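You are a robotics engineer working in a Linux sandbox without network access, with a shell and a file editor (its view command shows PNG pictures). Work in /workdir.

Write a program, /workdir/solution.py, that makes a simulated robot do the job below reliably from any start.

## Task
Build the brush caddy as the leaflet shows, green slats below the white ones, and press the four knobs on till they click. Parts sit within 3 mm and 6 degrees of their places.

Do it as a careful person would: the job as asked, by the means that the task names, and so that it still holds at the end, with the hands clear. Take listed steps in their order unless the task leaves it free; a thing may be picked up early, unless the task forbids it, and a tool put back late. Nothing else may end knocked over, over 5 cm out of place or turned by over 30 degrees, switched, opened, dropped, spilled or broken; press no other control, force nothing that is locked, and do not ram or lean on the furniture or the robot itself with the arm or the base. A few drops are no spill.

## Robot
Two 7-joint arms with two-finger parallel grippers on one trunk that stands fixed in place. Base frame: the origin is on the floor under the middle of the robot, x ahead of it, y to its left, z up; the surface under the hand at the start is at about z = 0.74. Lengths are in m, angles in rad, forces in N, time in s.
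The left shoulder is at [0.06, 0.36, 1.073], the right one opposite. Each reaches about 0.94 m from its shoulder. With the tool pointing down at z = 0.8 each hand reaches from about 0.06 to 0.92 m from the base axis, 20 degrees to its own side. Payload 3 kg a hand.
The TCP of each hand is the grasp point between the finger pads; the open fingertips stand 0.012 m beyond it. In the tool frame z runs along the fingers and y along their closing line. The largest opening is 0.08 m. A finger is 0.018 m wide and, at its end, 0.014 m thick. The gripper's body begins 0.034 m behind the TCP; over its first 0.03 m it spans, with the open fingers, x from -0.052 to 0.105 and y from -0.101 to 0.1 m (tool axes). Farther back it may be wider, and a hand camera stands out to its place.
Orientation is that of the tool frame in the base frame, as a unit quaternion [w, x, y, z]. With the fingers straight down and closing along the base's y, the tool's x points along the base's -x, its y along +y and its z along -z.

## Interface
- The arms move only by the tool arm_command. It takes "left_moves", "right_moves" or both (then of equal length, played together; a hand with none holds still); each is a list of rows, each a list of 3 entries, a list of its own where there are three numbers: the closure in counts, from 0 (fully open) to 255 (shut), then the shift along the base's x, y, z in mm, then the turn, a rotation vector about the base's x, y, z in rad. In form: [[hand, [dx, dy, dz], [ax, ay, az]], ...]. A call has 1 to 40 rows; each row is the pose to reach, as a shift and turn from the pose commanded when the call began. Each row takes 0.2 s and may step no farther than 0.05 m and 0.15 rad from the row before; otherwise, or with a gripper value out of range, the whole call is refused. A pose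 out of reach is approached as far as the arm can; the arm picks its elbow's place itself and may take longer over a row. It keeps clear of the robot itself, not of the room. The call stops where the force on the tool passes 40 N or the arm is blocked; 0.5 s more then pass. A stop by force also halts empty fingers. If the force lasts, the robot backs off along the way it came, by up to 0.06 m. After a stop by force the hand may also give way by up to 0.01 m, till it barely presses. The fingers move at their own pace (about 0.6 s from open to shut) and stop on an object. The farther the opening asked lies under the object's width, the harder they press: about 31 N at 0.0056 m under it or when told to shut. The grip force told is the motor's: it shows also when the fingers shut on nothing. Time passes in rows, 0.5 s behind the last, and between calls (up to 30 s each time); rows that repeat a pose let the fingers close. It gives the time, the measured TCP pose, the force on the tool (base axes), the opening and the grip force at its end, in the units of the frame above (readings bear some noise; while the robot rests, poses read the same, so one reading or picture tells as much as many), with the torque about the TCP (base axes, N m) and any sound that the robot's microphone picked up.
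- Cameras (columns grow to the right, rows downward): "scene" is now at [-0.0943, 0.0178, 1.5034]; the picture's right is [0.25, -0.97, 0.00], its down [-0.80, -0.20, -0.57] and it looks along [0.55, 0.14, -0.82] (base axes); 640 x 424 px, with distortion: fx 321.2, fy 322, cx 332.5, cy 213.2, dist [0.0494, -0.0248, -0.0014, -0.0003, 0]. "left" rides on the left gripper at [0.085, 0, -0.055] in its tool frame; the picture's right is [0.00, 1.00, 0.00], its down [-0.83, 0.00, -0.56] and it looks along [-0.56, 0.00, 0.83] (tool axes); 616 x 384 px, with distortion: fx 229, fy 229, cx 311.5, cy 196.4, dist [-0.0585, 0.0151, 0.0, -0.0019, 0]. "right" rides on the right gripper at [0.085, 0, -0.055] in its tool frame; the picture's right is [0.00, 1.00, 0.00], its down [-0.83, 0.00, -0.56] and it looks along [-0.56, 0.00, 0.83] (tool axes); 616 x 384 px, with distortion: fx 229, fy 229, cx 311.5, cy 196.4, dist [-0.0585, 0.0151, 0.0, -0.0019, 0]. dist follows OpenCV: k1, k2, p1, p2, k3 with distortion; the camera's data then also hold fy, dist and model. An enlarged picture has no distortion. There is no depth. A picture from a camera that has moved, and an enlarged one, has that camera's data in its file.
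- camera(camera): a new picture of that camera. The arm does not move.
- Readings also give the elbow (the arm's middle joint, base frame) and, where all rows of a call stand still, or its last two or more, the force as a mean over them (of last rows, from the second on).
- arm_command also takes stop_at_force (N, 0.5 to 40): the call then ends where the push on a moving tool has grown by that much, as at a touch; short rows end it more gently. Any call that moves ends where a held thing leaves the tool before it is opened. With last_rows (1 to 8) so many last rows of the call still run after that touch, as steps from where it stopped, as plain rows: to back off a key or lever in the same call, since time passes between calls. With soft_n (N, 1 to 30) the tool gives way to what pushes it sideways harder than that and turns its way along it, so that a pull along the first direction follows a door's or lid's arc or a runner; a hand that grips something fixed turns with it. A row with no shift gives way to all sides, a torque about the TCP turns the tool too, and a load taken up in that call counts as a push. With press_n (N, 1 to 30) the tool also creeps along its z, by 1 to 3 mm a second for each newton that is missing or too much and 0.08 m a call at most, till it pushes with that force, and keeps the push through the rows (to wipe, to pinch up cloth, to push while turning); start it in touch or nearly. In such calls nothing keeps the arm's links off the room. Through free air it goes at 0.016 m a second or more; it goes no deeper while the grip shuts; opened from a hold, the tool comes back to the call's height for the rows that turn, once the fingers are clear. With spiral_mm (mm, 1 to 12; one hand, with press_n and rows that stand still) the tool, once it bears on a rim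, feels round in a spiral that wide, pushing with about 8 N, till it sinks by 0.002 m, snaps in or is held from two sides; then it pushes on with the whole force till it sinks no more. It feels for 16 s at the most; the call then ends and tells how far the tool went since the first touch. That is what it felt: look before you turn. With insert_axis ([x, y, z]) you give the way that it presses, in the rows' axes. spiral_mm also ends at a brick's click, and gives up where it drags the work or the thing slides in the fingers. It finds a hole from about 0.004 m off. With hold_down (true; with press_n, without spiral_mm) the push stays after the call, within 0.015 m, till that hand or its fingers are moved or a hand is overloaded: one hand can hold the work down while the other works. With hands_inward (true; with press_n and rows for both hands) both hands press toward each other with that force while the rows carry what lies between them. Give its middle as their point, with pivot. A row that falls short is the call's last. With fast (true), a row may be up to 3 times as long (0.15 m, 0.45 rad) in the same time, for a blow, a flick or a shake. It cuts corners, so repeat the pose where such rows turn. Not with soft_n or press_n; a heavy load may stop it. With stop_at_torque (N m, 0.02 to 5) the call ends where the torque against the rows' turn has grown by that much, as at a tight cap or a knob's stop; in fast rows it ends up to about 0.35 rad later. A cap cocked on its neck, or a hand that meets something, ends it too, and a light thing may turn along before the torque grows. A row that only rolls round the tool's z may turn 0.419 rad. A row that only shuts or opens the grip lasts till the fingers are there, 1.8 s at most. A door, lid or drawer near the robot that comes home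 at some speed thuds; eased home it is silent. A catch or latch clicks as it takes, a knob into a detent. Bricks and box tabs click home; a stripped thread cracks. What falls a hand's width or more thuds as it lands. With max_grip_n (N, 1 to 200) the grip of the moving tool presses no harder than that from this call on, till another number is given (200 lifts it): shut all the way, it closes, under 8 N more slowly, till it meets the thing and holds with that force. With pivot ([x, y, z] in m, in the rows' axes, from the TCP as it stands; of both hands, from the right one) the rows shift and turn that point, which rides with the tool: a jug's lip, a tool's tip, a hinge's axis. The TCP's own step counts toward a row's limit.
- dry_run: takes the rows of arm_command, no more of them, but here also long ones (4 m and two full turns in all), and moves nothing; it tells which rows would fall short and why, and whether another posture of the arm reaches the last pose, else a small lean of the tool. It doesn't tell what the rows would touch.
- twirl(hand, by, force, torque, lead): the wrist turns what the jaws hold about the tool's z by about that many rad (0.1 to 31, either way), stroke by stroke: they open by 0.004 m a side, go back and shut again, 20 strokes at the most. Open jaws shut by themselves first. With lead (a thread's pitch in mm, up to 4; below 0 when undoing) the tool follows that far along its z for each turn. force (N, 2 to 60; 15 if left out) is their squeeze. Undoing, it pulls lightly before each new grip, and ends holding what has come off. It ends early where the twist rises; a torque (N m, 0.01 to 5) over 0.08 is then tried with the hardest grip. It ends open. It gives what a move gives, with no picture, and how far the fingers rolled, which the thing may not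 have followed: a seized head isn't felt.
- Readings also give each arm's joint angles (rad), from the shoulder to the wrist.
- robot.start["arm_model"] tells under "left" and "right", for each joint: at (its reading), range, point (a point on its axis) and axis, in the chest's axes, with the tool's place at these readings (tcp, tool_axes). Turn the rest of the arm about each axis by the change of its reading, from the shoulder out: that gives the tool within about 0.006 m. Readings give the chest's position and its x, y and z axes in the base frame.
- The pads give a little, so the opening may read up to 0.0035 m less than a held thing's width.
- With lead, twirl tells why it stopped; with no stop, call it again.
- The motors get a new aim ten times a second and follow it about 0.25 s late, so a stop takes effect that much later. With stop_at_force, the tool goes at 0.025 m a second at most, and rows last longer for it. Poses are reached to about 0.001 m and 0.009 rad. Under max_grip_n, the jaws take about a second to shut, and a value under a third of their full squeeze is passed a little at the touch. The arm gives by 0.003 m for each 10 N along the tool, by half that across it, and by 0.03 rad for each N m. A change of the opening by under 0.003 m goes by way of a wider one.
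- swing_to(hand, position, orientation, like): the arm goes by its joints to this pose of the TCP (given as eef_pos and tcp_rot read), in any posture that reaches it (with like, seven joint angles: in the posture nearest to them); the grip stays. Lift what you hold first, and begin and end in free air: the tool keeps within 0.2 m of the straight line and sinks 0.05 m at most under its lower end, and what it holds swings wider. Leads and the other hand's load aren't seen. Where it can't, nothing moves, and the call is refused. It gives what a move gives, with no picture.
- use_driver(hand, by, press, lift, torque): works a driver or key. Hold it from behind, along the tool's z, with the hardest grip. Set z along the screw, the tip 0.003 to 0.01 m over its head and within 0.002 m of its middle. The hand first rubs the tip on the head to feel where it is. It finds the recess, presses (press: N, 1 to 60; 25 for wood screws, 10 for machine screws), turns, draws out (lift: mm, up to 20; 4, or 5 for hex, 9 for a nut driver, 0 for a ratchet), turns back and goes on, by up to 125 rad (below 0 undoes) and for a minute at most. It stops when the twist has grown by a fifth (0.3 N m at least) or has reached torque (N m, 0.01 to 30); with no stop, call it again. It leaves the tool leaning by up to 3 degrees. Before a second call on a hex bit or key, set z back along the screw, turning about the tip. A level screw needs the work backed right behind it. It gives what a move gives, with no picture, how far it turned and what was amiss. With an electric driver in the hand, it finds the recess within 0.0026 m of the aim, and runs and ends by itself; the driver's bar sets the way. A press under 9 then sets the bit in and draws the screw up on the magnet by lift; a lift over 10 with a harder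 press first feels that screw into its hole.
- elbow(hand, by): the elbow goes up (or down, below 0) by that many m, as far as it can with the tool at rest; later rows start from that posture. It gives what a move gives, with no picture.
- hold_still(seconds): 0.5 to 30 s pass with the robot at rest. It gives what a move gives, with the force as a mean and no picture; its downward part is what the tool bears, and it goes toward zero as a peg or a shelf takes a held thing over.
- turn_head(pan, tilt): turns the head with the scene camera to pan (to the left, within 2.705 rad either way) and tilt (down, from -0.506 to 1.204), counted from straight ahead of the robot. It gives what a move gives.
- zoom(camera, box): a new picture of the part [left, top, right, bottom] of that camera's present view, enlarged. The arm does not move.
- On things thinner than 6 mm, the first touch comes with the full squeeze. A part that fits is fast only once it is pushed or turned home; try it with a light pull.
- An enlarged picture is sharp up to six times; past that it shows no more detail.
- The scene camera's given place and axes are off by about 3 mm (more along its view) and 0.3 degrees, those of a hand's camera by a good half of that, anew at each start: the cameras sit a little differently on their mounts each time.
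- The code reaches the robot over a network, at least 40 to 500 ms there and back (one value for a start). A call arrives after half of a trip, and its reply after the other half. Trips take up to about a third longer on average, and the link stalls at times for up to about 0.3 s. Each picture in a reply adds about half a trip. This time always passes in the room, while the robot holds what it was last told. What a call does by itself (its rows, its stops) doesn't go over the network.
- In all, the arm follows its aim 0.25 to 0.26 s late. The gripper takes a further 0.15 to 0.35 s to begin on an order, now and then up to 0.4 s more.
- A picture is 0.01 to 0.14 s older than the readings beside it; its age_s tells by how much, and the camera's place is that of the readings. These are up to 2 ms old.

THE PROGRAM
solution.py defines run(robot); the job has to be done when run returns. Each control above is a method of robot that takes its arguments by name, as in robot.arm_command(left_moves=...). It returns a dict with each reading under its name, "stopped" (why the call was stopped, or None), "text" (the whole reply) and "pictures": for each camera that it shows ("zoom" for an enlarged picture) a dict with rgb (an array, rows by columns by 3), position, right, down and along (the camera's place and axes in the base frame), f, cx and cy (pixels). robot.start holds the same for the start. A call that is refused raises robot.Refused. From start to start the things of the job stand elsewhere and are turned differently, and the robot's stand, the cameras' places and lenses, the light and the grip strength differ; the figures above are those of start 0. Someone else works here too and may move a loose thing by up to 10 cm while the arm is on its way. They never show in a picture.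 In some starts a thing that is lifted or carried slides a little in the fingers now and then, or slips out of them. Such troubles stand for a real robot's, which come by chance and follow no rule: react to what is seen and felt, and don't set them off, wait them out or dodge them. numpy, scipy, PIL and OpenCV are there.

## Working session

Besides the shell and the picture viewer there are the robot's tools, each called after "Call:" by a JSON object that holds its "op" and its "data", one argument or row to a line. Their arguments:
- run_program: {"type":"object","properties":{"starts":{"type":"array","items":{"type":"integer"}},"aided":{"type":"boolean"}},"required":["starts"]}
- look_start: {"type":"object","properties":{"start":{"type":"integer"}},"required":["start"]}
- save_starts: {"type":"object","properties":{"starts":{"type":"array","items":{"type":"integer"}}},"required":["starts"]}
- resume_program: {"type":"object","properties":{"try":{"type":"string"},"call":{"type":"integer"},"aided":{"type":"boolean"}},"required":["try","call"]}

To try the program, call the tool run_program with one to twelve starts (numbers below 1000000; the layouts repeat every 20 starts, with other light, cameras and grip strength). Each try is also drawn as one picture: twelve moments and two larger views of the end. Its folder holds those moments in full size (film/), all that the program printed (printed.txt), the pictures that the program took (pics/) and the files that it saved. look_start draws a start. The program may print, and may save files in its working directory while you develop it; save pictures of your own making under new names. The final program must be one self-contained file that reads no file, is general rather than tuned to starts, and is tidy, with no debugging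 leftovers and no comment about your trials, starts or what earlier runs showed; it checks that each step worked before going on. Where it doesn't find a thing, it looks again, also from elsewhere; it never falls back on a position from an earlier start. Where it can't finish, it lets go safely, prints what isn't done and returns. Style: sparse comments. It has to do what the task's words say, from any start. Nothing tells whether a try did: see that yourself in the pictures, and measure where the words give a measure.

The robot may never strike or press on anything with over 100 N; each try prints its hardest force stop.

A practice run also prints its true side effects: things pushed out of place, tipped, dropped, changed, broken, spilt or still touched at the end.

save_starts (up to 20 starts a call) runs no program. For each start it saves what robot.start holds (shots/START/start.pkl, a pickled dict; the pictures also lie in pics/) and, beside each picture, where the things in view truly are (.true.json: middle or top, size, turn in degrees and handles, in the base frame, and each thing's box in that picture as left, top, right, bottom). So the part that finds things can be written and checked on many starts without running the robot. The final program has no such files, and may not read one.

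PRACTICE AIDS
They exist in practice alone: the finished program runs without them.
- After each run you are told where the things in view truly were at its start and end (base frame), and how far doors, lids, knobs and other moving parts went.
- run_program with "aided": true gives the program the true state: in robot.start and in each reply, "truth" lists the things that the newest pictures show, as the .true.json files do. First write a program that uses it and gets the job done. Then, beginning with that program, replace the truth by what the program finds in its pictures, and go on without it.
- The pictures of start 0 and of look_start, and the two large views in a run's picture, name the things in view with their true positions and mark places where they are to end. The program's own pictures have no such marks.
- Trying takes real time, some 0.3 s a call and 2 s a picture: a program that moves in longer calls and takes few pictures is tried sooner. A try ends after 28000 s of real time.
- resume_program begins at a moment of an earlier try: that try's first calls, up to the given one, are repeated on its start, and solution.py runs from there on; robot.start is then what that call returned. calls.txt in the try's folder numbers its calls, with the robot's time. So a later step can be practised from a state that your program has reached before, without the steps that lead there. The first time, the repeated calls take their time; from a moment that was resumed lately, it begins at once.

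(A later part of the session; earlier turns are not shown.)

```bash
cd /workdir; cat src/10_geo.py src/20_models.py
```

```text
"""Builds the brush caddy: posts, green slats, white slats, handle board, rails, knobs."""
import itertools

import cv2
import numpy as np
from scipy import ndimage
from scipy.linalg import eigh
from scipy.spatial.transform import Rotation

MM = 1e-3
DEG = np.pi / 180
TABLE = 0.74
HANDS = ("left", "right")
OTHER = {"left": "right", "right": "left"}
SIDE = {"left": 1, "right": -1}
X, Y, Z = np.eye(3)
DOWN = np.diag([-1.0, 1.0, -1.0])
CORNERS = np.array(list(itertools.product((-1, 1), repeat=3)), float)


# ---------------------------------------------------------------- geometry

def rot(vector):
    return Rotation.from_rotvec(vector).as_matrix()


def rotvec(R):
    return Rotation.from_matrix(R).as_rotvec()


def frame(p=(0, 0, 0), R=np.eye(3)):
    p, R = np.asarray(p, float), np.asarray(R, float)
    T = np.zeros(np.broadcast_shapes(p.shape[:-1], R.shape[:-2]) + (4, 4))
    T[..., :3, :3], T[..., :3, 3], T[..., 3, 3] = R, p, 1
    return T


def turn(axis, degrees):
    return frame(R=rot(axis * degrees * DEG))


def nudge(d):
    """Frame for a small shift and turn (x, y, z, rx, ry, rz)."""
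    d = np.asarray(d, float)
    return frame(d[..., :3], rot(d[..., 3:]))


def shifted(T, d):
    return frame(d) @ T


inv = np.linalg.inv


def apply(T, P):
    return P @ np.swapaxes(T[..., :3, :3], -1, -2) + T[..., None, :3, 3]


def unit(v):
    return v / (np.linalg.norm(v, axis=-1, keepdims=True) + 1e-12)


def ramp(v, low, high):
    return np.clip((v - low) / (high - low), 0, 1)


def apart(A, B):
    """Distance and angle between two frames."""
    return np.linalg.norm(A[:3, 3] - B[:3, 3]), np.linalg.norm(rotvec(A[:3, :3].T @ B[:3, :3]))


class Boxes:
    """Oriented boxes: frames (..., n, 4, 4) and half sizes (n, 3)."""

    def __init__(self, frames, half):
        self.frames, self.half = frames, half

    @staticmethod
    def spans(*spans):
        s = np.array(spans, float).reshape(-1, 3, 2) * MM
        return Boxes(frame(s.mean(2)), np.abs(s[..., 1] - s[..., 0]) / 2)

    @staticmethod
    def join(many):
        many = [Boxes.spans(), *many]
        return Boxes(np.concatenate([b.frames for b in many]), np.concatenate([b.half for b in many]))

    def at(self, T):
        return Boxes(T[..., None, :, :] @ self.frames, self.half)

    def grown(self, by):
        return Boxes(self.frames, self.half + by)

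    def corners(self):
        return apply(self.frames, CORNERS * self.half[:, None])

    def local(self, P):
        return (P - self.frames[:, None, :3, 3]) @ self.frames[:, :3, :3]

    def contain(self, P):
        return (np.abs(self.local(P)) < self.half[:, None]).all(2).any(0)

    def distance(self, P):
        out = np.maximum(np.abs(self.local(P)) - self.half[:, None], 0)
        return np.linalg.norm(out, axis=2).min(0, initial=1.0)

    def hide(self, P, eye, beyond=False):
        """Which points have a box between them and the eye, or else behind them."""
        if not len(P):
            return np.zeros(0, bool)
        middle = P.mean(0)
        ray = eye - middle
        centre = self.frames[:, :3, 3] - middle
        along = np.clip(centre @ ray / (ray @ ray), 0, 1)
        near = np.linalg.norm(centre - along[:, None] * ray, axis=1) < (
            np.linalg.norm(self.half, axis=1) + np.linalg.norm(P - middle, axis=1).max())
        some = self if beyond else Boxes(self.frames[near], self.half[near])
        a = some.local(P)
        d = (some.local(eye[None]) - a) * (-1 if beyond else 1)
        d = np.where(np.abs(d) < 1e-9, 1e-9, d)
        t0, t1 = (-some.half[:, None] - a) / d, (some.half[:, None] - a) / d
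        enter, leave = np.minimum(t0, t1).max(2), np.maximum(t0, t1).min(2)
        return ((enter < leave) & (leave > 0) & (enter < 1)).any(0)

    def gap(self, other, cap=0.03):
        """Lower bound on the distance to the other boxes, one value per leading pose."""
        lead = self.frames.shape[:-3]
        A = self.frames.reshape(-1, len(self.half), 4, 4)
        B = other.frames
        reach_a = (np.abs(A[..., :3, :3]) @ self.half[:, :, None])[..., 0]
        reach_b = (np.abs(B[:, :3, :3]) @ other.half[:, :, None])[..., 0]
        delta = B[:, :3, 3] - A[:, :, None, :3, 3]
        n, i, j = np.nonzero((np.abs(delta) - reach_a[:, :, None] - reach_b).max(3, initial=-1) < cap)
        Ra = A[n, i, :3, :3]
        C = np.swapaxes(Ra, 1, 2) @ B[j, :3, :3]
        t = np.einsum("nij,ni->nj", Ra, delta[n, i, j])
        a, b, M = self.half[i], other.half[j], np.abs(C)
        sep = np.maximum((np.abs(t) - a - np.einsum("nij,nj->ni", M, b)).max(1),
                         (np.abs(np.einsum("nij,ni->nj", C, t)) - b - np.einsum("nij,ni->nj", M, a)).max(1))
        for u, v in itertools.product(range(3), repeat=2):
            u1, u2, v1, v2 = (u + 1) % 3, (u + 2) % 3, (v + 1) % 3, (v + 2) % 3
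            size = np.sqrt(np.maximum(1 - C[:, u, v] ** 2, 0))
            s = (np.abs(t[:, u2] * C[:, u1, v] - t[:, u1] * C[:, u2, v]) - a[:, u1] * M[:, u2, v]
                 - a[:, u2] * M[:, u1, v] - b[:, v1] * M[:, u, v2] - b[:, v2] * M[:, u, v1])
            sep = np.maximum(sep, np.where(size > 0.05, s / np.maximum(size, 0.05), -1))
        out = np.full(len(A), float(cap))
        np.minimum.at(out, n, sep)
        return out.reshape(lead)


# ---------------------------------------------------------------- models (sizes in mm)

def mirror(axes, *spans):
    spans = [tuple(s) for s in spans]
    for axis in axes:
        k = "xyz".index(axis) * 2
        spans += [s[:k] + (-s[k + 1], -s[k]) + s[k + 2:] for s in spans]
    return spans


class Shape:
    """A union of boxes with sampled edges and faces. Fillers stand for rounded bits and carry no samples."""

    def __init__(self, name, solid, filler=(), hull=None, step=2.0, same=(), rests=(), cuts=(11,)):
        self.name = name
        self.solid = solid if isinstance(solid, Boxes) else Boxes.spans(*solid)
        self.body = Boxes.join([self.solid, Boxes.spans(*filler)])
        self.hull = self.section = Boxes.spans(*hull) if hull else self.body
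        self.same = np.array([np.eye(4), *same])
        self.tips = self.body.corners().reshape(-1, 3)
        self.middle = (self.tips.max(0) + self.tips.min(0)) / 2
        self.radius = np.linalg.norm(self.tips - self.middle, axis=1).max()
        self.rests = [(self.resting(T), cut * MM) for T, cut in zip((np.eye(4), *rests), cuts)]
        self.sample(step * MM)

    def resting(self, T):
        return shifted(T, -Z * apply(T, self.tips)[:, 2].min())

    def sample(self, step):
        edges, faces = [], []
        eps = 0.05 * MM
        for T, half in zip(self.solid.frames, self.solid.half):
            axes, centre = T[:3, :3].T, T[:3, 3]

            def marks(k, pitch):
                n = max(1, round(2 * half[k] / pitch))
                return ((np.arange(n) + 0.5) / n * 2 - 1) * half[k]

            for k, su, sv in itertools.product(range(3), (-1, 1), (-1, 1)):
                u, v = (k + 1) % 3, (k + 2) % 3
                a, b = axes[u] * su, axes[v] * sv
                pitch = step * np.clip(np.sqrt(half[k] / (6 * step)), 0.6, 2.5)
                P = centre + a * half[u] + b * half[v] + marks(k, pitch)[:, None] * axes[k]
                free = ~np.any([self.body.contain(P + eps * d) for d in (a + b, a - b, b - a)], 0)
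                edges += [(p, axes[k], a, b) for p in P[free]]
            for k, s in itertools.product(range(3), (-1, 1)):
                u, v = (k + 1) % 3, (k + 2) % 3
                grid = np.array(list(itertools.product(marks(u, 3 * step), marks(v, 3 * step))))
                P = centre + s * half[k] * axes[k] + grid @ axes[[u, v]]
                area = 4 * half[u] * half[v] / len(P)
                faces += [(p, s * axes[k] * area) for p in P[~self.body.contain(P + eps * s * axes[k])]]
        self.edges, self.faces = np.array(edges), np.array(faces)

    def edges_from(self, eye):
        """Visible edge points with their direction and outward side, and which are on the outline."""
        P, D, A, B = self.edges.transpose(1, 0, 2)
        look = unit(eye - P)
        fa, fb = (A * look).sum(1), (B * look).sum(1)
        keep = (np.maximum(fa, fb) > 0.05) & (np.abs((D * look).sum(1)) < 0.97)
        keep[keep] = ~self.body.hide((P + 0.05 * MM * (A + B))[keep], eye)
        out = unit(np.cross(D, look))
        out *= np.sign((out * (A + B)).sum(1))[:, None]
        outline = np.minimum(fa, fb) < 0
        outline[keep] &= ~self.body.hide((P + 1.5 * MM * out)[keep], eye, beyond=True)
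        return P[keep], D[keep], out[keep], outline[keep]

    def faces_from(self, eye):
        """Visible surface points, their normals and the area that each stands for."""
        P, N = self.faces.transpose(1, 0, 2)
        area = (N * unit(eye - P)).sum(1)
        keep = area > 0
        keep[keep] = ~self.body.hide((P + 0.05 * MM * unit(N))[keep], eye)
        return P[keep], unit(N[keep]), area[keep]


class Ball(Shape):
    def __init__(self, name, radius, foot, **more):
        self.size = radius * MM
        r = radius * 0.8
        super().__init__(name, [(-r, r, -r, r, -foot, radius)],
                         hull=[(-radius, radius, -radius, radius, -foot, radius)], **more)

    def ring(self, eye, share, n):
        look, far = unit(eye), np.linalg.norm(eye)
        u = unit(np.cross(look, [0.6, 0.5, 0.1]))
        v = np.cross(look, u)
        a = np.arange(n)[:, None] * 2 * np.pi / n
        out = np.cos(a) * u + np.sin(a) * v
        back = self.size ** 2 / far
        return look * back + out * share * np.sqrt(self.size ** 2 - back ** 2), np.cross(look, out), out

    def edges_from(self, eye):
        P, D, out = self.ring(eye, 1, 48)
        keep = P[:, 2] > -0.7 * self.size
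        return P[keep], D[keep], out[keep], np.ones(keep.sum(), bool)

    def faces_from(self, eye):
        P = np.concatenate([self.ring(eye, 0.35, 6)[0], self.ring(eye, 0.75, 12)[0]])
        return P, unit(P), np.full(len(P), np.pi * self.size ** 2 / len(P))


def slat(name, body, end):
    return Shape(name, [(-body, body, -6, 6, -17.4, 17.4), *mirror("x", (body, end, -3.1, 3.1, -19.4, 19.4))],
                 filler=mirror("xz", (body + 2, end - 2, -1.3, 1.3, 19.4, 21)),
                 hull=[(-body, body, -6, 6, -17.4, 17.4), *mirror("x", (body, end, -3.1, 3.1, -21, 21))],
                 same=FLIPS, rests=[turn(X, 90)], cuts=(33, 11))


FLIPS = [turn(X, 180), turn(Y, 180), turn(Z, 180)]
PEG_X, PEG_Y, DECK, POST_TOP = 92, 58, 12, 97
FLOOR = Shape("floor", mirror("y", (-107, 107, 7, 73, 0, DECK)) + mirror("x", (31, 107, -7, 7, 0, DECK))
              + mirror("xy", (PEG_X - 5, PEG_X + 5, PEG_Y - 5, PEG_Y + 5, DECK, 107.5)),
              filler=mirror("xy", (PEG_X - 3, PEG_X + 3, PEG_Y - 3, PEG_Y + 3, 107.5, 118)),
              hull=[(-107, 107, -73, 73, 0, DECK)]
              + mirror("xy", (PEG_X - 5, PEG_X + 5, PEG_Y - 5, PEG_Y + 5, DECK, 118)),
              step=2.5, same=[turn(Z, 180)])
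POST = Shape("post", [(*s, -42.5, 42.5) for s in (
    (-15, -5.8, -15, 15), (-5.8, 15, -15, -5.8), (-5.8, -3.7, 5.8, 15), (5.8, 15, -5.8, -3.7),
    (-3.7, 5.8, 5.8, 8), (5.8, 8, -3.7, 8), (3.7, 15, 8, 15), (8, 15, 3.7, 8))],
    hull=[(-15, 15, -15, 15, -42.5, 42.5)], same=[turn(unit(X + Y), 180)], rests=[turn(X, 90)], cuts=(80, 28))
LONG = slat("long slat", 76, 82.7)
SHORT = slat("short slat", 42, 48.6)
HANDLE = Shape("handle board", [(-84.5, 84.5, -6, 6, 12, 95), (-30, 30, -6, 6, 0, 12), (-65, 65, -6, 6, 95, 110.5),
                                (-40, 40, -6, 6, 135.5, 152), *mirror("x", (43, 65, -6, 6, 110.5, 127))],
               filler=mirror("x", (40, 62, -6, 6, 127, 146), (30, 43, -6, 6, 110.5, 135.5)),
               hull=[(-84.5, 84.5, -6, 6, 12, 95), (-30, 30, -6, 6, 0, 12), (-65, 65, -6, 6, 95, 110.5),
                     (-62, 62, -6, 6, 135.5, 152), *mirror("x", (34, 65, -6, 6, 110.5, 135.5))],
               step=2.5, same=[turn(Z, 180)], rests=[turn(X, 90)], cuts=(80, 11))
RAIL = Shape("top rail", [(-52, 52, -15, 15, -6, 6), *mirror("x", (64, 73, -15, 15, -6, 6)),
                          *mirror("xy", (52, 64, 6, 15, -6, 6))],
             hull=[(-73, 73, -15, 15, -6, 6)], same=FLIPS, rests=[turn(X, 90)], cuts=(11, 28))
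KNOB = Ball("knob", 12, 10, same=[turn(Z, a) for a in range(15, 360, 15)])
RACK = Shape("rack", [(-88, 88, -29.5, 29.5, 0, 7), *mirror("x", (76, 88, -29.5, 29.5, 7, 19), (30, 62, -29.5, 29.5, 7, 19)),
                      (-16, 16, -29.5, 29.5, 7, 19)], step=3, same=[turn(Z, 180)])
RACK.section = Boxes.spans((-88, 88, -29.5, 29.5, 0, 19))
HOLDER = Shape("holder", [*mirror("y", (-69.5, 69.5, 7, 21.5, 0, 17)), *mirror("x", (31, 69.5, -7, 7, 0, 17))],
               step=3, same=[turn(Z, 180)])
LEAFLET = Shape("leaflet", Boxes.spans((0, 2, -211, 211, 0, 303)).at(turn(Y, 30)), step=6)
LEAFLET.section = Boxes.spans((5, 115, -211, 211, 0, 20))
LEAFLET.hull = Boxes.join([Boxes.spans((-2, 90, -211, 211, 0, 308)).at(turn(Y, 30)),
                           Boxes.spans((90, 210, -211, 211, 0, 150))])

WRIST = Boxes.spans((-21, 21, -102, 102, -52, -34), (-26, 26, -104, 104, -75, -52), (-32, 32, -104, 104, -110, -75),
                    (-52, -27, -17, 17, -80, -43), (-45, 45, -45, 45, -300, -108), (-43, 43, -95, 95, -152, -108))
LENS = Boxes.spans((74, 110, -14, 14, -82, -48), (28, 78, -6, 6, -98, -68))
CAMERA = frame([0.085, 0, -0.055], np.array([[0, 1, 0], [-0.8264, 0, -0.5631], [-0.5631, 0, 0.8264]]).T)


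def fingers(opening):
    w = opening / 2 / MM
    return Boxes.spans(*mirror("y", (-9, 9, w, w + 14, -7, 9), (-7, 7, w, w + 14, 9, 12),
                               (-10, 10, w + 4, w + 20, -16, -7), (-10.5, 10.5, w + 10, w + 25, -34, -16)))


def gripper(opening):
    return Boxes.join([WRIST, LENS, fingers(opening)])


class Thing:
    def __init__(self, shape, colour, T):
        self.shape, self.colour, self.T = shape, colour, T

    def hull(self):
        return self.shape.hull.at(self.T)

    def centre(self):
        return apply(self.T, self.shape.middle[None])[0]

    def __str__(self):
        return f"{self.colour} {self.shape.name}" if self.shape in (LONG, SHORT) else self.shape.name


def hulls(things, without=()):
    return Boxes.join([t.hull() for t in things if t not in without])
```

```bash
cd /workdir; cat src/30_view.py
```

```text
# ---------------------------------------------------------------- pictures

def lookup(image, uv):
    """Bilinear samples of an image at pixel positions (..., 2)."""
    flat = np.ascontiguousarray(uv, np.float32).reshape(-1, 2)
    padded = np.pad(flat, ((0, -len(flat) % 1024 or 1024), (0, 0))).reshape(-1, 1024, 2)
    out = cv2.remap(image, padded, None, cv2.INTER_LINEAR, borderMode=cv2.BORDER_REPLICATE)
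    return out.reshape((-1,) + image.shape[2:])[:len(flat)].reshape(uv.shape[:-1] + image.shape[2:])


class View:
    """An undistorted picture with its camera, a map for each colour and what of the robot is in the way."""

    def __init__(self, picture, camera, mounts, screen):
        self.camera, self.mounts, self.screen = camera, mounts, screen
        axes = np.column_stack([picture[k] for k in ("right", "down", "along")])
        self.told = frame(picture["position"], Rotation.from_matrix(axes).as_matrix())
        self.f, self.c = picture["f"], np.array([picture["cx"], picture["cy"]])
        self.image = cv2.GaussianBlur(picture["rgb"].astype(np.float32), (0, 0), 0.7)
        self.size = np.array(self.image.shape[1::-1])
        self.colours = self.classify()

    @property
    def T(self):
        return self.told @ self.mounts[self.camera]

    def classify(self):
        some = self.image[::4, ::4].reshape(-1, 3) + 1
        grey = some[(some.min(1) > 0.72 * some.max(1)) & (some.max(1) > 30) & (some.max(1) < 150)]
        cast = np.median(grey / grey.mean(1, keepdims=True), 0) if len(grey) > 300 else np.ones(3)
        r, g, b = cv2.split((self.image / cast).astype(np.float32))

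        def tint(excess, level, low, high):
            strongest = cv2.dilate(excess, np.ones((5, 5), np.uint8))
            return ramp(excess / (level + 15), low, high) * ramp(excess / np.maximum(strongest, 1), 0.25, 0.55)

        green = tint(g - np.maximum(r, b), g, 0.06, 0.14)
        wood = tint(r - b, r, 0.15, 0.25) * ramp((r - g) / (r + 15), 0.02, 0.06)
        light = (r + g + b) / 3
        small = cv2.resize(light, None, fx=0.25, fy=0.25, interpolation=cv2.INTER_AREA)
        span = int(np.clip(0.07 * self.f / max(self.told[2, 3] - TABLE, 0.1) / 4, 7, 60)) | 1
        ground = cv2.morphologyEx(small, cv2.MORPH_OPEN, np.ones((span, span), np.uint8))
        ground = cv2.resize(cv2.blur(ground, (3, 3)), light.shape[::-1])
        tinted = ramp(np.maximum(g - np.maximum(r, b) - 0.06 * g, r - b - 0.16 * r), 0, 12)
        white = (1 - tinted) * ramp(light - ground, 30, 60) * ramp(light, 85, 115) * tint(light - ground, 0, 0, 1)
        card = cv2.morphologyEx(np.clip(ramp(light, 90, 120) + green + wood, 0, 1), cv2.MORPH_CLOSE, np.ones((5, 5), np.uint8))
        return dict(green=green, wood=wood, white=white, card=card, bare=np.clip(1 - green - wood - white, 0, 1))

    def project(self, P):
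        T = self.T
        Q = (P - T[:3, 3]) @ T[:3, :3]
        depth = np.maximum(Q[..., 2], 1e-3)
        return self.c + self.f * Q[..., :2] / depth[..., None], depth

    def within(self, uv, border=2):
        return ((uv > border) & (uv < self.size - 1 - border)).all(-1)

    def shows(self, P, others):
        keep = self.within(self.project(P)[0])
        keep[keep] = ~Boxes.join([self.screen, others]).hide(P[keep], self.T[:3, 3])
        return keep

    def eye(self, thing):
        return apply(inv(thing.T), self.T[None, :3, 3])[0]

    def edges(self, thing, others):
        P, D, out, outline = thing.shape.edges_from(self.eye(thing))
        R = thing.T[:3, :3].T
        P, D, out = apply(thing.T, P), D @ R, out @ R
        keep = self.shows(P + 0.3 * MM * out, others)
        return P[keep], D[keep], out[keep], outline[keep]

    def faces(self, thing, others):
        P, N, area = thing.shape.faces_from(self.eye(thing))
        P = apply(thing.T, P)
        if thing.colour == "white":  # its shaded sides are as grey as the table
            area = area * (0.15 + 0.85 * ramp(N @ thing.T[2, :3], 0, 0.7))
        keep = self.shows(P, others)
        return P[keep], area[keep]

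    def normals(self, P, D, out):
        uv, depth = self.project(P)
        along = unit(self.project(P + D * MM)[0] - uv)
        normal = along[:, ::-1] * [1, -1]
        normal *= np.sign(((self.project(P + out * MM)[0] - uv) * normal).sum(1, keepdims=True))
        return uv, depth, along, normal

    def match(self, thing, others, reach):
        """For each visible edge point: how far outward the picture's edge lies, and how clear it is."""
        P, D, out, outline = self.edges(thing, others)
        if not len(P):
            return None
        uv, depth, along, normal = self.normals(P, D, out)
        scale = self.f / depth
        spread = np.maximum(reach * scale, 1.0)[:, None]
        n = int(min(2 * spread.max(), 40)) + 4
        steps = np.arange(-n, n + 1.0)
        line = uv[:, None] + steps[:, None] * normal[:, None]
        colour = sum(lookup(self.image, line + k * along[:, None]) for k in (-1.5, 0, 1.5)) / 3
        own = lookup(self.colours[thing.colour], line)
        slope = np.linalg.norm(colour[:, 4:-2] - colour[:, 2:-4], axis=2)
        level = colour[:, 3:-3].mean(2) + 40
        inner, outer = own[:, :-6], own[:, 6:]
        if thing.colour == "white":
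            inner = np.maximum(inner, 0.5 * (colour[:, :-6].mean(2) > colour[:, 6:].mean(2)))
        fitting = np.where(outline[:, None], (0.1 + inner) * (1.3 - outer), 0.1 + 0.5 * np.minimum(inner, outer))
        left, here, right = slope[:, :-2], slope[:, 1:-1], slope[:, 2:]
        clear = (ramp(slope / level, 0.02, 0.5) ** 0.5 * fitting)[:, 1:-1] * ((here >= left) & (here > right))
        steps = steps[4:-4]
        best = (clear * np.exp(-0.5 * (steps / spread) ** 2) * (np.abs(steps) < 2.5 * spread)).argmax(1)
        pick = np.arange(len(P)), best
        bend = np.minimum(left[pick] - 2 * here[pick] + right[pick], -1e-6)
        offset = steps[best] + np.clip(0.5 * (left[pick] - right[pick]) / bend, -0.5, 0.5)
        T = self.T
        pull = np.column_stack([normal, -((uv - self.c) * normal).sum(1) / self.f]) @ T[:3, :3].T
        return dict(P=P, pull=pull, miss=offset / scale, clear=np.minimum(clear[pick], 1) * (best > 0),
                    pixel=1 / scale, outline=outline)


# ---------------------------------------------------------------- fitting models to pictures

FLAT = (0, 1, 5)
IN_JAWS = (0, 2, 4)


def lever(m, origin, axes):
    """Change of each edge's miss with a shift and turn about the origin, in the given axes."""
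    return np.hstack([m["pull"] @ axes, np.cross(m["P"] - origin, m["pull"]) @ axes])


def trust(m, reach):
    noise = 0.25 * MM + 0.4 * m["pixel"]
    width = np.maximum(reach, 1.2 * noise)
    return m["clear"] * np.where(m["outline"], 1, 0.4) / (1 + (m["miss"] / width) ** 2) ** 2 / noise ** 2


def matches(views, group, things, reach):
    for thing in group:
        others = hulls(things, [thing]) if len(group) == 1 else Boxes.join(
            [t.shape.body.at(t.T) if t in group else t.hull() for t in things if t is not thing])
        for view in views:
            m = view.match(thing, others, reach)
            if m:
                yield view, m


def refine(views, group, things, axes, loose, reaches=(4, 2.5, 1.5, 0.8, 0.5)):
    """Moves the group as one body onto the pictures' edges. loose: how far it may be off along each of the axes."""
    origin, total = group[0].centre(), np.zeros(6)
    prior = np.diag(1 / np.maximum(loose, 1e-6) ** 2)
    for reach in np.array(reaches) * MM:
        found = [m for _, m in matches(views, group, things, reach)]
        if not found:
            return
        m = {k: np.concatenate([f[k] for f in found]) for k in found[0]}
        J, miss, step = lever(m, origin, axes), m["miss"], np.zeros(6)
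        for share in (1.5, 1, 0.7, 0.5):
            w = trust(dict(m, miss=miss - J @ step), reach * share) / 4
            step = np.linalg.solve(J.T * w @ J + prior, J.T @ (w * miss) - prior @ total)
        total += step
        basis = frame(origin, axes)
        for thing in group:
            thing.T = basis @ nudge(step) @ inv(basis) @ thing.T
        origin = origin + axes @ step[:3]


def support(views, group, things, axes, free, slack=0.7 * MM):
    """Share of the expected edges that is seen, in the worst-supported direction, and share of the right colour."""
    found = [m for _, m in matches(views, group, things, slack)]
    if not found:
        return 0.0, 0.0
    m = {k: np.concatenate([f[k] for f in found]) for k in found[0]}
    J = lever(m, group[0].centre(), axes)[:, free]
    J = J / np.where(np.array(free) > 2, group[0].shape.radius, 1)
    w = np.where(m["outline"], 1, 0.3)
    hit = (np.abs(m["miss"]) < slack + 0.6 * m["pixel"]) * ramp(m["clear"], 0.03, 0.15)
    edges = eigh(J.T * (w * hit) @ J, J.T * w @ J + 0.3 * np.eye(len(free)), eigvals_only=True)[0]
    good = total = 1e-12
    for thing, view in itertools.product(group, views):
        P, area = view.faces(thing, hulls(things, [thing]))
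        good += area @ lookup(view.colours[thing.colour], view.project(P)[0])
        total += area.sum()
    return edges, good / (total + 20 * MM ** 2)


def calibrate(views, floor, things, mounts):
    """Corrects how the cameras sit on their mounts, from views of the caddy's floor."""
    names = sorted({v.camera for v in views})
    loose = np.r_[0.02, 0.02, 1e-4, 1e-5, 1e-5, 0.1, np.tile([0.002, 0.002, 0.005, 0.004, 0.004, 0.004], len(names))]
    prior, total = np.diag(1 / loose ** 2), np.zeros(len(loose))
    for reach in np.array([5, 4, 3, 2, 1.5, 1.2, 1, 0.8, 0.6, 0.5]) * MM:
        H, b = prior.copy(), -prior @ total
        for view, m in matches(views, [floor], things, reach):
            J = np.zeros((len(m["P"]), len(loose)))
            k = 6 + 6 * names.index(view.camera)
            J[:, :6] = lever(m, floor.T[:3, 3], floor.T[:3, :3])
            J[:, k:k + 6] = -lever(m, view.T[:3, 3], view.T[:3, :3])
            w = trust(m, reach) / 4
            H += J.T * w @ J
            b += J.T @ (w * m["miss"])
        step = np.linalg.solve(H, b)
        total += step
        floor.T = floor.T @ nudge(step[:6])
        for name, d in zip(names, step[6:].reshape(-1, 6)):
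            mounts[name] = mounts[name] @ nudge(d)
```

```bash
cd /workdir; cat src/40_find.py
```

```text
# ---------------------------------------------------------------- finding things

CELL = 2 * MM
ORIGIN, CELLS = np.array([0.14, -0.72]), (480, 720)


class Scan:
    """What a set of views tells about level slices of the room over the table."""

    def __init__(self, views):
        self.views, self.slices, self.known = views, {}, []
        self.open = [self.unscreened(v) for v in views]

    def explain(self, known):
        self.slices, self.known = {}, list(known)

    @staticmethod
    def unscreened(view):
        w, h = view.size
        uv = np.stack(np.meshgrid(np.arange(2, w, 4), np.arange(2, h, 4)), -1)
        rays = np.dstack([(uv - view.c) / view.f, np.ones(uv.shape[:2])])
        hidden = view.screen.hide(apply(view.T, rays.reshape(-1, 3) * 0.4), view.T[:3, 3])
        return cv2.resize(cv2.erode((~hidden).reshape(uv.shape[:2]).astype(np.float32), None), (w, h))

    def slice(self, colour, height):
        """How surely each cell at that height is filled with that colour."""
        if (colour, height) not in self.slices:
            least, total, count = np.ones(CELLS, np.float32), 0, 0
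            for view, clear in zip(self.views, self.open):
                K = np.array([[view.f, 0, view.c[0]], [0, view.f, view.c[1]], [0, 0, 1]])
                plane = np.array([[0, CELL, ORIGIN[0]], [CELL, 0, ORIGIN[1]], [0, 0, TABLE + height], [0, 0, 1]])
                H = K @ inv(view.T)[:3] @ plane
                clear = clear.copy()
                for box in hulls([t for t in self.known if t.colour in (colour, "card")]).corners():
                    outline = np.clip(view.project(box)[0], -2e4, 2e4).round().astype(np.int32)
                    cv2.fillConvexPoly(clear, cv2.convexHull(outline), 0)
                maps = cv2.merge([view.colours[colour], view.colours["bare"], clear])
                own, bare, seen = cv2.split(cv2.warpPerspective(maps, H, CELLS[::-1], flags=cv2.INTER_LINEAR | cv2.WARP_INVERSE_MAP))
                seen *= H[2, 0] * np.arange(CELLS[1]) + H[2, 1] * np.arange(CELLS[0])[:, None] + H[2, 2] > 0.05
                least = np.minimum(least, 1 - seen * (1 - own) * (0.3 + 0.6 * bare))
                total, count = total + seen * own, count + seen
            self.slices[colour, height] = least * total / (count + 0.2)
        return self.slices[colour, height]

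    def guesses(self, shape, colour, rest, height, taken, many):
        """The likeliest poses of a shape at rest, by its cross-section at that height."""
        filled = self.slice(colour, height)
        middle = shape.section.at(rest).corners().reshape(-1, 3)
        rest = shifted(rest, -(middle.min(0) + middle.max(0)) / 2 * [1, 1, 0])
        section = shape.section.at(rest)
        reach = np.linalg.norm(section.corners()[..., :2], axis=2).max()
        n = int(reach / CELL) + 6
        grid = np.stack(np.meshgrid(*[np.arange(-n, n + 1) * CELL] * 2, height, indexing="ij"), -1).reshape(-1, 3)
        inside = section.contain(grid).reshape(2 * n + 1, -1).astype(np.float32)
        ring = cv2.dilate(inside, cv2.getStructuringElement(cv2.MORPH_ELLIPSE, (9, 9))) - inside
        kernel = inside / inside.sum() - 0.8 * ring / ring.sum()
        span = 180 if np.abs(inside - inside[::-1, ::-1]).sum() < 0.1 * inside.sum() else 360
        best, yaws = np.full(CELLS, -1.0, np.float32), np.zeros(CELLS, np.float32)
        for yaw in np.arange(-90, span - 90, max(5 * MM / reach / DEG, 2.5)):
            turned = cv2.warpAffine(kernel, cv2.getRotationMatrix2D((n, n), yaw, 1), kernel.shape)
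            score = cv2.filter2D(filled, -1, turned, borderType=cv2.BORDER_CONSTANT)
            yaws[score > best] = yaw
            best = np.maximum(best, score)
        cells = np.argwhere((best == ndimage.maximum_filter(best, 9)) & (best > 0.12))
        cells = cells[np.argsort(-best[tuple(cells.T)])]
        spots = np.column_stack([ORIGIN + cells * CELL, np.full(len(cells), TABLE)])
        free = ~taken.contain(spots + Z * height)
        return [shifted(turn(Z, yaws[tuple(c)]) @ rest, p) for c, p in zip(cells[free][:many], spots[free])]

    def candidates(self, shape, colour, things, many):
        taken = Boxes.join([hulls([t for t in things if RACK not in (t.shape, shape) and t.shape is not HOLDER]), BASES])
        found = [T for rest, cut in shape.rests for T in self.guesses(shape, colour, rest, cut, taken, many)]
        if shape is HANDLE:
            found += self.guesses(HOLDER, colour, np.eye(4), 11 * MM, taken, many)
        return [Thing(shape, colour, T) for T in found]

    def near(self, thing):
        return sorted(self.views, key=lambda v: np.linalg.norm(v.told[:3, 3] - thing.centre()))[:6]


def ground(thing, things):
    """Sets a thing down on the table, or in the rack or holder that it stands in."""
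    low = apply(thing.T, thing.shape.tips)[:, 2].min()
    upright = abs(thing.T[2, 2]) > 0.9
    racks = Boxes.join([t.shape.section.at(t.T) for t in things if t.shape is RACK])
    racked = thing.shape in (LONG, SHORT) and racks.contain(np.array([[*thing.centre()[:2], TABLE + 5 * MM]]))[0]
    lift = 5 * MM if thing.shape is HANDLE else 4 * MM if racked else 0
    thing.T = shifted(thing.T, Z * (TABLE + lift * upright - low))


def settle_on(views, thing, things, reaches, loose=0.01, sink=0.0):
    """Fits a thing that rests on the table; tells how well the pictures bear it out."""
    free = (0, 1) if thing.shape is KNOB else FLAT
    refine(views, [thing], things, np.eye(3), np.array([loose, loose, sink, 0, 0, 0.2 * (5 in free)]), reaches)
    edges, colour = support(views, [thing], things, np.eye(3), free, max(reaches[-1], 0.7) * MM)
    return np.sqrt(max(edges, 0)) * colour


def clash(thing, things):
    nested = [t for t in things if {t.shape, thing.shape} in ({RACK, LONG}, {RACK, SHORT}, {HOLDER, HANDLE})]
    return thing.hull().gap(hulls(things, [thing, *nested])) < -4 * MM


def identify(views, wanted, known):
    """The wanted things (shape, colour, count) that the views show besides the known ones, the clearest first."""
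    scan, things = Scan(views), list(known)
    left = {(shape, colour): count for shape, colour, count in wanted}
    stages = (FLOOR, HANDLE), (LONG, RAIL), (SHORT,), (RACK, POST), (KNOB,)
    for bar, stage in [(0.3, (LEAFLET,)), *itertools.product((0.64, 0.55, 0.45, 0.35), stages)]:
        scan.explain(things)
        rated = []
        for (shape, colour), count in left.items():
            for thing in scan.candidates(shape, colour, things, count + 3) if count and shape in stage else ():
                ground(thing, things)
                if not clash(thing, things):
                    reaches = (15, 10, 6, 4, 2, 1.5) if shape in (LEAFLET, HANDLE) else (5, 3, 2, 1.5)
                    sink = 3 * MM if shape in (LONG, SHORT, LEAFLET) and thing.T[2, 2] > 0.9 else 0
                    thing.fit = settle_on(scan.near(thing), thing, things, reaches, 0.02, sink)
                    rated.append(thing)
        for thing in sorted(rated, key=lambda t: -t.fit):
            key = thing.shape, thing.colour
            ok = left[key] and thing.fit > bar and not clash(thing, things)
            DEBUG.append((thing, ok, clash(thing, things)))
            if ok:
                left[key] -= 1
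                things.append(thing)
                if thing.shape is HANDLE and not known:
                    things.append(Thing(HOLDER, "wood", shifted(thing.T, -5 * MM * Z)))
    for thing in things[len(known):]:
        if thing.shape in (LONG, SHORT):
            ground(thing, things)
    return things[len(known):]


DEBUG = []
PARTS = [(POST, "wood", 4), (LONG, "green", 2), (SHORT, "green", 2), (LONG, "white", 2), (SHORT, "white", 2),
         (HANDLE, "wood", 1), (RAIL, "green", 2), (KNOB, "white", 4)]
SETTING = [(LEAFLET, "card", 1), (FLOOR, "wood", 1), (RACK, "wood", 2)]
BASES = Boxes.spans(*mirror("y", (-100, 135, 260, 460, 700, 900), (-50, 135, 240, 480, 900, 1150)))
```

```bash
cd /workdir; cat src/50_arm.py src/60_plan.py
```

```text
# ---------------------------------------------------------------- arms

class Trouble(Exception):
    pass


def skew(v):
    return np.cross(np.eye(3), v)


def orient(tilt, yaw):
    """Tool axes for a lean away from straight down (a level rotation vector) and a yaw."""
    return rot(tilt) @ rot(np.multiply.outer(yaw, Z)) @ DOWN


def split(R):
    z = R[..., 2]
    tilt = unit(np.cross(-Z, z)) * np.arccos(np.clip(-z[..., 2:], -1, 1))
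    flat = rot(-tilt) @ R @ DOWN
    return tilt, np.arctan2(flat[..., 1, 0], flat[..., 0, 0])


class Arm:
    EASY = np.array([0, 0, 0, 2.0, 0, 1.2, 0])
    PULL = np.array([0, 0, 0.5, 0, 0.1, 0, 0])

    def __init__(self, model, chest, axes):
        self.at, self.range = np.array(model["at"]), np.array(model["range"])
        self.points = apply(chest, np.array(model["point"]))
        self.axes = np.array(model["axis"]) @ chest[:3, :3].T
        self.tool = frame(apply(chest, np.array([model["tcp"]]))[0], axes)
        self.pan, self.roll = np.sign(self.axes[0, 2]), np.sign(self.axes[6] @ axes[:, 2])

    def forward(self, q):
        T, points, axes = np.tile(np.eye(4), (len(q), 1, 1)), [], []
        for p, a, angle in zip(self.points, self.axes, (q - self.at).T[..., None, None]):
            points.append(T[:, :3, :3] @ p + T[:, :3, 3])
            axes.append(T[:, :3, :3] @ a)
            K = skew(unit(a))
            R = np.eye(3) + np.sin(angle) * K + (1 - np.cos(angle)) * (K @ K)
            T = T @ frame(p - R @ p, R)
        return T @ self.tool, np.stack(points, 1), np.stack(axes, 1)

    def links(self, q):
        """Boxes round the upper arm, the forearm and the wrist."""
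        _, points, axes = self.forward(q)
        a, b, y = points[:, [1, 3, 5]], points[:, [3, 4, 6]], axes[:, [3, 3, 5]]
        x = unit(b - a - y * ((b - a) * y).sum(2, keepdims=True))
        half = np.linalg.norm(b - a, axis=2)[0, :, None] / 2 * X + [[0.07, 0.11, 0.08], [0.06, 0.12, 0.08], [0.055, 0.085, 0.06]]
        return Boxes(frame((a + b) / 2, np.stack([x, y, np.cross(x, y)], -1)), half)

    def heading(self, T):
        wrist = T[..., :3, 3] - 0.2 * T[..., :3, 2] - self.points[0]
        return np.arctan2(wrist[..., 1], wrist[..., 0])

    def solve(self, T):
        """Joint angles for the poses, and by how much each stays inside the joints' ranges."""
        low, high = self.range.T
        middle = self.range[6].mean()
        q = np.tile(self.EASY, (len(T), 1))
        q[:, 0] = self.pan * self.heading(T)
        q[:, 6] = self.roll * (self.heading(T) - split(T[:, :3, :3])[1])
        for _ in range(18):
            tool, points, axes = self.forward(q)
            miss = np.hstack([T[:, :3, 3] - tool[:, :3, 3],
                              0.3 * rotvec(T[:, :3, :3] @ np.swapaxes(tool[:, :3, :3], 1, 2))])
            Jt = np.concatenate([np.cross(axes, tool[:, None, :3, 3] - points), 0.3 * axes], 2)
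            J = np.swapaxes(Jt, 1, 2)
            wish = self.PULL * (self.EASY - q)
            step = wish + (Jt @ np.linalg.solve(J @ Jt + 2e-4 * np.eye(6), miss[..., None] - J @ wish[..., None]))[..., 0]
            q += step / np.maximum(np.abs(step).max(1, keepdims=True) / 0.4, 1)
            q[:, :6] = np.clip(q[:, :6], low[:6], high[:6])
        q[:, 6] = (q[:, 6] - middle + np.pi) % (2 * np.pi) + middle - np.pi
        room = np.minimum(q - np.maximum(low, [-2, -2, -2, 0.45, -2, 0.15, -9]), high - q).min(1)
        return q, np.where(np.linalg.norm(miss, axis=1) < 2 * MM, room, -1)

    def coordinates(self, T, roll=None):
        """Place, lean and yaw, the yaw counted so that the wrist can turn from one pose to another."""
        roll = self.solve(T[None])[0][0, 6] if roll is None else roll
        tilt, yaw = split(T[:3, :3])
        near = self.heading(T) - self.roll * roll
        return np.r_[T[:3, 3], tilt, near + (yaw - near + np.pi) % (2 * np.pi) - np.pi]


def poses(coordinates):
    return frame(coordinates[..., :3], orient(coordinates[..., 3:6], coordinates[..., 6]))


def glide(stops, pace=0.046, swing=0.13):
    """Poses one row apart through the given coordinates, easing into and out of each."""
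    out = [stops[:1]]
    for a, b in zip(stops, stops[1:]):
        d = b - a
        n = max(np.linalg.norm(d[:3]) / pace, np.linalg.norm(d[3:]) / swing)
        if n > 0.01:
            k = np.arange(int(np.ceil(n)) + (2 if n > 1 else 0))
            speed = np.minimum(np.minimum(k + 1, len(k) - k) / 3, 1)
            out.append(a + (np.cumsum(speed) / speed.sum())[:, None] * d)
    return poses(np.concatenate(out[1:] or out))


def line(A, B, pace, swing=0.03):
    far, angle = apart(A, B)
    n = int(np.ceil(max(far / pace, angle / swing, 1)))
    share = np.arange(1, n + 1)[:, None] / n
    return frame(A[:3, 3] + share * (B - A)[:3, 3], rot(share * rotvec(B[:3, :3] @ A[:3, :3].T)) @ A[:3, :3])


def counts(opening):
    return int(np.clip(round(255 * (1 - opening / 0.08)), 0, 255))


class Rig:
    """The robot: its readings, plain moves and pictures."""

    def __init__(self, robot):
        self.robot, self.read, self.settled = robot, dict(robot.start), True
        self.closure = {h: counts(self.width(h)) for h in HANDS}
        self.bias = {h: np.eye(4) for h in HANDS}
        self.mounts = {h: np.eye(4) for h in HANDS}
        self.lens = {h: robot.start["pictures"][h] for h in HANDS}
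        chest = frame(self.read["chest position"], np.array(self.read["chest axes"]).T)
        self.arms = {h: Arm(self.read["arm_model"][h], chest, self.pose(h)[:3, :3]) for h in HANDS}

    def reading(self, hand):
        w, *v = self.read[f"{hand}_tcp_rot"]
        return frame(self.read[f"{hand}_eef_pos"], Rotation.from_quat([*v, w]).as_matrix())

    def pose(self, hand):
        return self.reading(hand) @ self.bias[hand]

    def coordinates(self, hand):
        return self.arms[hand].coordinates(self.pose(hand), self.read[f"{hand}_joint angles"][6])

    def width(self, hand):
        return self.read[f"{hand}_grip_width"]

    def force(self, hand):
        return np.array(self.read[f"{hand}_wrist_force"])

    def rows(self, hand, start, path):
        turns = rotvec(path[:, :3, :3] @ start[:3, :3].T)
        shifts = (path[:, :3, 3] - start[:3, 3]) / MM
        return [[self.closure[hand], d.tolist(), a.tolist()] for d, a in zip(shifts, turns)]

    def follow(self, paths, **options):
        """Plays the hands' paths from where they are; tells why that was stopped, if it was."""
        start = {h: self.pose(h) for h in paths}
        total = max(map(len, paths.values()))
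        paths = {h: path[np.minimum(np.arange(total), len(path) - 1)] for h, path in paths.items()}
        while total:
            rows = {h: self.rows(h, start[h], path[:40]) for h, path in paths.items()}
            n = min(next((k for k, row in enumerate(r) if np.linalg.norm(row[2]) > 2.8), len(r)) for r in rows.values())
            reply = self.robot.arm_command(**{f"{h}_moves": r[:n] for h, r in rows.items()}, **options)
            self.read.update(reply)
            self.settled = False
            if reply["stopped"]:
                return reply["stopped"]
            start = {h: path[n - 1] for h, path in paths.items()}
            paths, total = {h: path[n:] for h, path in paths.items()}, total - n
        return None

    def settle(self):
        if not self.settled:
            self.read.update(self.robot.hold_still(seconds=0.5))
            self.settled = True

    def picture(self, hand, points=None):
        """A view from the hand's camera, enlarged round the given points."""
        self.settle()
        lens = self.lens[hand]
        size = np.array(lens["rgb"].shape[1::-1], float)
        low, high = np.zeros(2), size
        if points is not None:
            Q = apply(inv(self.pose(hand) @ CAMERA), points)
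            uv = np.clip(lens["f"] * Q[:, :2] / np.maximum(Q[:, 2:], 0.01) + [lens["cx"], lens["cy"]], 0, size)
            half = size / 2 * np.clip(((np.ptp(uv, axis=0) + 16) / size).max(), 0.25, 1)
            middle = np.clip((uv.min(0) + uv.max(0)) / 2, half, size - half)
            low, high = middle - half, middle + half
        shot = self.robot.zoom(camera=hand, box=np.r_[low, high].round().astype(int).tolist())["pictures"]["zoom"]
        other = OTHER[hand]
        view = View(shot, hand, self.mounts, None)
        self.bias[hand] = inv(self.reading(hand)) @ view.told @ inv(CAMERA)
        view.screen = Boxes.join([Boxes.join([WRIST, fingers(self.width(hand)).grown(1.5 * MM)]).at(self.pose(hand)),
                                  gripper(self.width(other)).at(self.pose(other))])
        return view


# ---------------------------------------------------------------- grips and plans

SPARE = 5 * MM
NEVER = 1e6


class Grips:
    """All ways to hold a shape: tool frames in its frame. Grips of one kind differ only by a symmetry."""

    def __init__(self, shape, ways):
        T, width, cost = map(np.array, zip(*ways))
        n = len(shape.same)
        self.shape, self.kinds = shape, len(T)
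        self.T = (shape.same[:, None] @ T).reshape(-1, 4, 4)
        self.width, self.cost = np.tile(width * MM, n), np.tile(cost, n).astype(float)
        self.kind = np.tile(np.arange(len(T)), n)
        for w in np.unique(self.width):
            some = np.flatnonzero(self.width == w)
            self.cost[some[gripper(w + 2 * SPARE).at(self.T[some]).gap(shape.hull) < 2 * MM]] = NEVER

    def beside(self, k, others):
        """Clearance between a hand at grip k and a second one that comes to one of the other grips."""
        first = Boxes.join([gripper(self.width[k] + 2 * SPARE).at(shifted(self.T[k], -back * self.T[k, :3, 2]))
                            for back in (0, 0.03)])
        gap = np.zeros(len(others))
        for w in np.unique(self.width[others]):
            some = self.width[others] == w
            gap[some] = gripper(w + 2 * SPARE).at(self.T[others[some]] @ frame([[[0, 0, 0]], [[0, 0, -0.03]]])).gap(first).min(0)
        return gap


def way(basis, x, z, lean, width, cost):
    """A grip from above, closing along y, in the given basis of the part's frame."""
    return basis @ frame([x * MM, 0, z * MM]) @ turn(Y, lean) @ frame(R=DOWN), width, cost + (lean / 25) ** 2


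def tips(lean):
    return 12 * np.cos(lean * DEG) + 7 * abs(np.sin(lean * DEG)) + 1.8


def board_ways(reach, height, pitch):
    offsets = np.linspace(-reach, reach, 2 * round(reach / pitch) + 1)
    return ([(np.eye(4), x, height / 2 - 4, lean, 12, (x / 35) ** 2) for x in offsets for lean in range(-30, 31, 10)],
            [(turn(X, 90), x, tips(lean) - 6, lean, height, (x / 55) ** 2) for x in offsets for lean in range(-40, 41, 10)])


def slat_grips(shape, reach):
    return Grips(shape, [way(*w) for group in board_ways(reach, 35, 8 + reach / 20) for w in group])


def rail_grips():
    return Grips(RAIL, [way(turn(X, 90) @ basis, *rest) for group in board_ways(60, 30, 10) for basis, *rest in group])


def post_grips():
    ways = [way(turn(Z, yaw), 0, 35.5, lean, 30, 0) for yaw in range(0, 360, 90) for lean in range(-30, 31, 15)]
    ways += [way(turn(Z, yaw), 0, z, lean, 30, cost - (lean / 25) ** 2) for yaw in range(0, 360, 90) for z in (30, 10)
             for lean, cost in ((45, 4), (-45, 4), (60, 5), (-60, 5), (90, 3), (-90, 3))]
    return Grips(POST, ways)


def handle_grips():
    ways = [way(np.eye(4), x, 146, lean, 12, (x / 12) ** 2) for x in range(-30, 31, 15) for lean in range(-30, 31, 15)]
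    ways += [way(turn(X, side), x, 0, lean, 16.5, 3) for side in (90, -90) for x in (-22, 0, 22) for lean in (-20, 0, 20)]
    return Grips(HANDLE, [(shifted(T, 143.7 * MM * Z - T[:3, 2] * 8 * MM) if w != 12 else T, w, c) for T, w, c in ways])


GRIPS = {POST: post_grips(), LONG: slat_grips(LONG, 64), SHORT: slat_grips(SHORT, 31), RAIL: rail_grips(),
         HANDLE: handle_grips(),
         KNOB: Grips(KNOB, [way(np.eye(4), 0, tips(lean) - 9.5, lean, 24, 0) for lean in (0, -12, 12, 24)])}


class Slot:
    """A part's place in the floor's frame. entry: how far it slides in; slack: how far it may slide by itself."""

    def __init__(self, shape, colour, place, yaw, entry, slack):
        self.shape, self.colour, self.thing = shape, colour, None
        self.T = frame(np.array(place) * MM) @ turn(Z, yaw)
        self.entry, self.slack = entry * MM, slack * MM

    def __str__(self):
        return str(Thing(self.shape, self.colour, None))


def leaflet_steps():
    corners = [(-PEG_X, -PEG_Y, 0), (PEG_X, -PEG_Y, 90), (PEG_X, PEG_Y, 180), (-PEG_X, PEG_Y, 270)]

    def slats(colour, z):
        return [Slot(shape, colour, (s * x, s * y, z), yaw, POST_TOP - z + 21, 24 if colour == "green" else 12)
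                for shape, x, y, yaw in ((LONG, 0, PEG_Y, 0), (SHORT, PEG_X, 0, 90)) for s in (-1, 1)]

    return [[Slot(POST, "wood", (x, y, DECK + 42.5), yaw, 106, 12) for x, y, yaw in corners],
            slats("green", DECK + 21), slats("white", DECK + 63),
            [Slot(HANDLE, "wood", (0, 0, 0), 0, POST_TOP, 1)],
            [Slot(RAIL, "green", (s * PEG_X, 0, POST_TOP + 6), 90, 21, 3) for s in (-1, 1)],
            [Slot(KNOB, "white", (x, y, POST_TOP + 22), 0, 9, 0) for x, y, _ in corners]]


def tight(gap, least, ample):
    return np.where(gap < least, NEVER, 3 * ramp(gap, ample, least) ** 2)


def clearance(tools, opening, room):
    """Free distance round the hand at each pose, the body being given a wider berth than the fingers."""
    body = Boxes.join([WRIST, LENS]).grown(2 * MM).at(tools)
    jaws = fingers(opening).at(tools)
    gap = np.minimum(body.gap(room, 0.015), jaws.gap(room, 0.015))
    gap = np.minimum(gap, body.corners()[..., 2].min((-1, -2)) - TABLE - 3 * MM)
    return np.where(jaws.corners()[..., 2].min((-1, -2)) < TABLE + 0.8 * MM, -1, gap)


def strain(arm, tools):
    """What it costs an arm to be at each pose."""
    if not len(tools):
        return np.zeros(0)
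    q, room = arm.solve(tools)
    across = tools[:, 1, 3] * -np.sign(arm.points[0, 1])
    return tight(room, 0.1, 0.4) + 4 * ramp(across, 0.15, 0.5)


def ratings(arms, grips, T, room, spare, rise):
    """For each hand, the cost of each grip on a part at T that is come to from straight above."""
    tools, cost = T @ grips.T, grips.cost + NEVER * ((T @ grips.T)[:, 2, 2] > -0.6)
    for w in np.unique(grips.width):
        some = np.flatnonzero((grips.width == w) & (cost < NEVER))
        if len(some):
            column = shifted(tools[some], np.array([0, 0.02, 0.05, 0.1])[:, None, None] * Z)
            cost[some] += tight(clearance(column, w + 2 * spare, room).min(0), 1.2 * MM, 8 * MM)
    some = np.flatnonzero(cost < NEVER)
    out = {h: cost.copy() for h in HANDS}
    for h in HANDS:
        out[h][some] += np.maximum(strain(arms[h], tools[some]), strain(arms[h], shifted(tools[some], Z * rise)))
    return out


def pick_costs(arms, thing, things):
    room = Boxes.join([hulls(things, [thing]), BASES])
    return ratings(arms, GRIPS[thing.shape], thing.T, room, SPARE, 0.08)


def place_costs(arms, slot, floor, things):
    """For each hand and kind of grip: the least cost, that grip, and how far above its seat the part is let go."""
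    grips, room = GRIPS[slot.shape], Boxes.join([hulls(things), BASES])
    shorts = [s for s in np.array([0, 3, 6, 10, 14, 19, 24]) * MM if s <= slot.slack]
    rated = [ratings(arms, grips, shifted(floor.T @ slot.T, s * Z), room, 3 * MM, slot.entry + 0.02 - s) for s in shorts]
    out = {}
    for h in HANDS:
        cost = np.array([r[h] + s / (8 * MM) for r, s in zip(rated, shorts)]).reshape(-1, grips.kinds)
        best = cost.argmin(0)
        n = len(grips.shape.same)
        out[h] = cost.min(0), best % n * grips.kinds + np.arange(grips.kinds), np.array(shorts)[best // n]
    return out


def meeting(arms, shape, held, things):
    """The cost and the part's pose for passing it between hands that have these grips on it."""
    wrist = {h: T[:3, 3] - 0.2 * T[:3, 2] for h, T in held.items()}
    across = unit(wrist["left"] - wrist["right"])
    middle = (held["left"][:3, 3] + held["right"][:3, 3]) / 2
    ahead = unit(np.cross(across, wrist["left"] + wrist["right"] - 2 * middle + 0.01 * held["left"][:3, 0]))
    basis = inv(frame(middle, np.column_stack([ahead, across, np.cross(ahead, across)])))
    grid = np.array(list(itertools.product((0.36, 0.46, 0.56), (-0.14, 0, 0.14), (0.93, 1.0), (-25, 0, 25), (-50, -25, 0, 25))))
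    T = frame(grid[:, :3], Rotation.from_euler("ZY", grid[:, 3:], degrees=True).as_matrix()) @ basis
    floor = next(t for t in things if t.shape is FLOOR)
    cost = (np.abs(grid[:, 3:]).sum(1) / 60 + (grid[:, 2] - 0.93) * 8 + np.abs(grid[:, 1]) * 2
            + ramp(np.linalg.norm(grid[:, :2] - floor.T[:2, 3], axis=1), 0.25, 0.1))
    room = Boxes.join([hulls(things), BASES])
    cost += tight(shape.hull.at(T).gap(room), 0.025, 0.03)
    for h, back in itertools.product(HANDS, (0, 0.09)):
        some = np.flatnonzero(cost < NEVER)
        tools = T[some] @ held[h] @ frame([0, 0, -back])
        if len(some):
            cost[some] += tight(gripper(0.05).at(tools).gap(room), 0.025, 0.03) + strain(arms[h], tools) / 2
    for k in np.argsort(cost)[:8]:
        if cost[k] < NEVER / 2:
            left, right = (arms[h].links(arms[h].solve((T[k] @ held[h])[None])[0]) for h in HANDS)
            if left.gap(Boxes(right.frames[0], right.half))[0] > 0.01:
                return cost[k], T[k]
    return NEVER, None


def relay(arms, shape, hand, starts, ends, things, depth):
    """The cheapest way to end with a good grip: its cost and the passes (hand, grip, part's pose), the first in hand."""
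    grips, other = GRIPS[shape], OTHER[hand]
    total = starts + ends[hand][grips.kind]
    k = total.argmin()
    best = total[k], [(hand, k, None)]
    if not depth or best[0] < starts.min() + 6:
        return best
    pairs = []
    targets = grips.cost / 2 + (ends[other][grips.kind] if depth == 1 else 0)
    usable = np.flatnonzero(targets < NEVER / 2)
    for k in np.argsort(starts)[:24 if depth == 1 else 4]:
        if starts[k] < NEVER / 2 and len(usable):
            cost = starts[k] + targets[usable] + tight(grips.beside(k, usable), 4 * MM, 12 * MM)
            cost += 3 * ramp(grips.T[usable, :3, 2] @ grips.T[k, :3, 2], 0, -1) + 6
            pairs += [(cost[j], k, usable[j]) for j in np.argsort(cost)[:2 if depth == 1 else 6]]
    for cost, k, j in sorted(pairs)[:8 if depth == 1 else 24]:
        if cost > min(best[0] - 1, NEVER / 2):
            break
        rest = []
        if depth > 1:
            more, rest = relay(arms, shape, other, np.where(np.arange(len(starts)) == j, 0, NEVER), ends, things, 1)
            cost += more
        if cost < min(best[0], NEVER / 2):
            more, T = meeting(arms, shape, {hand: grips.T[k], other: grips.T[j]}, things)
            if cost + more < best[0]:
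                best = cost + more, [(hand, k, None), (other, j, T), *rest[1:]]
    return best
```

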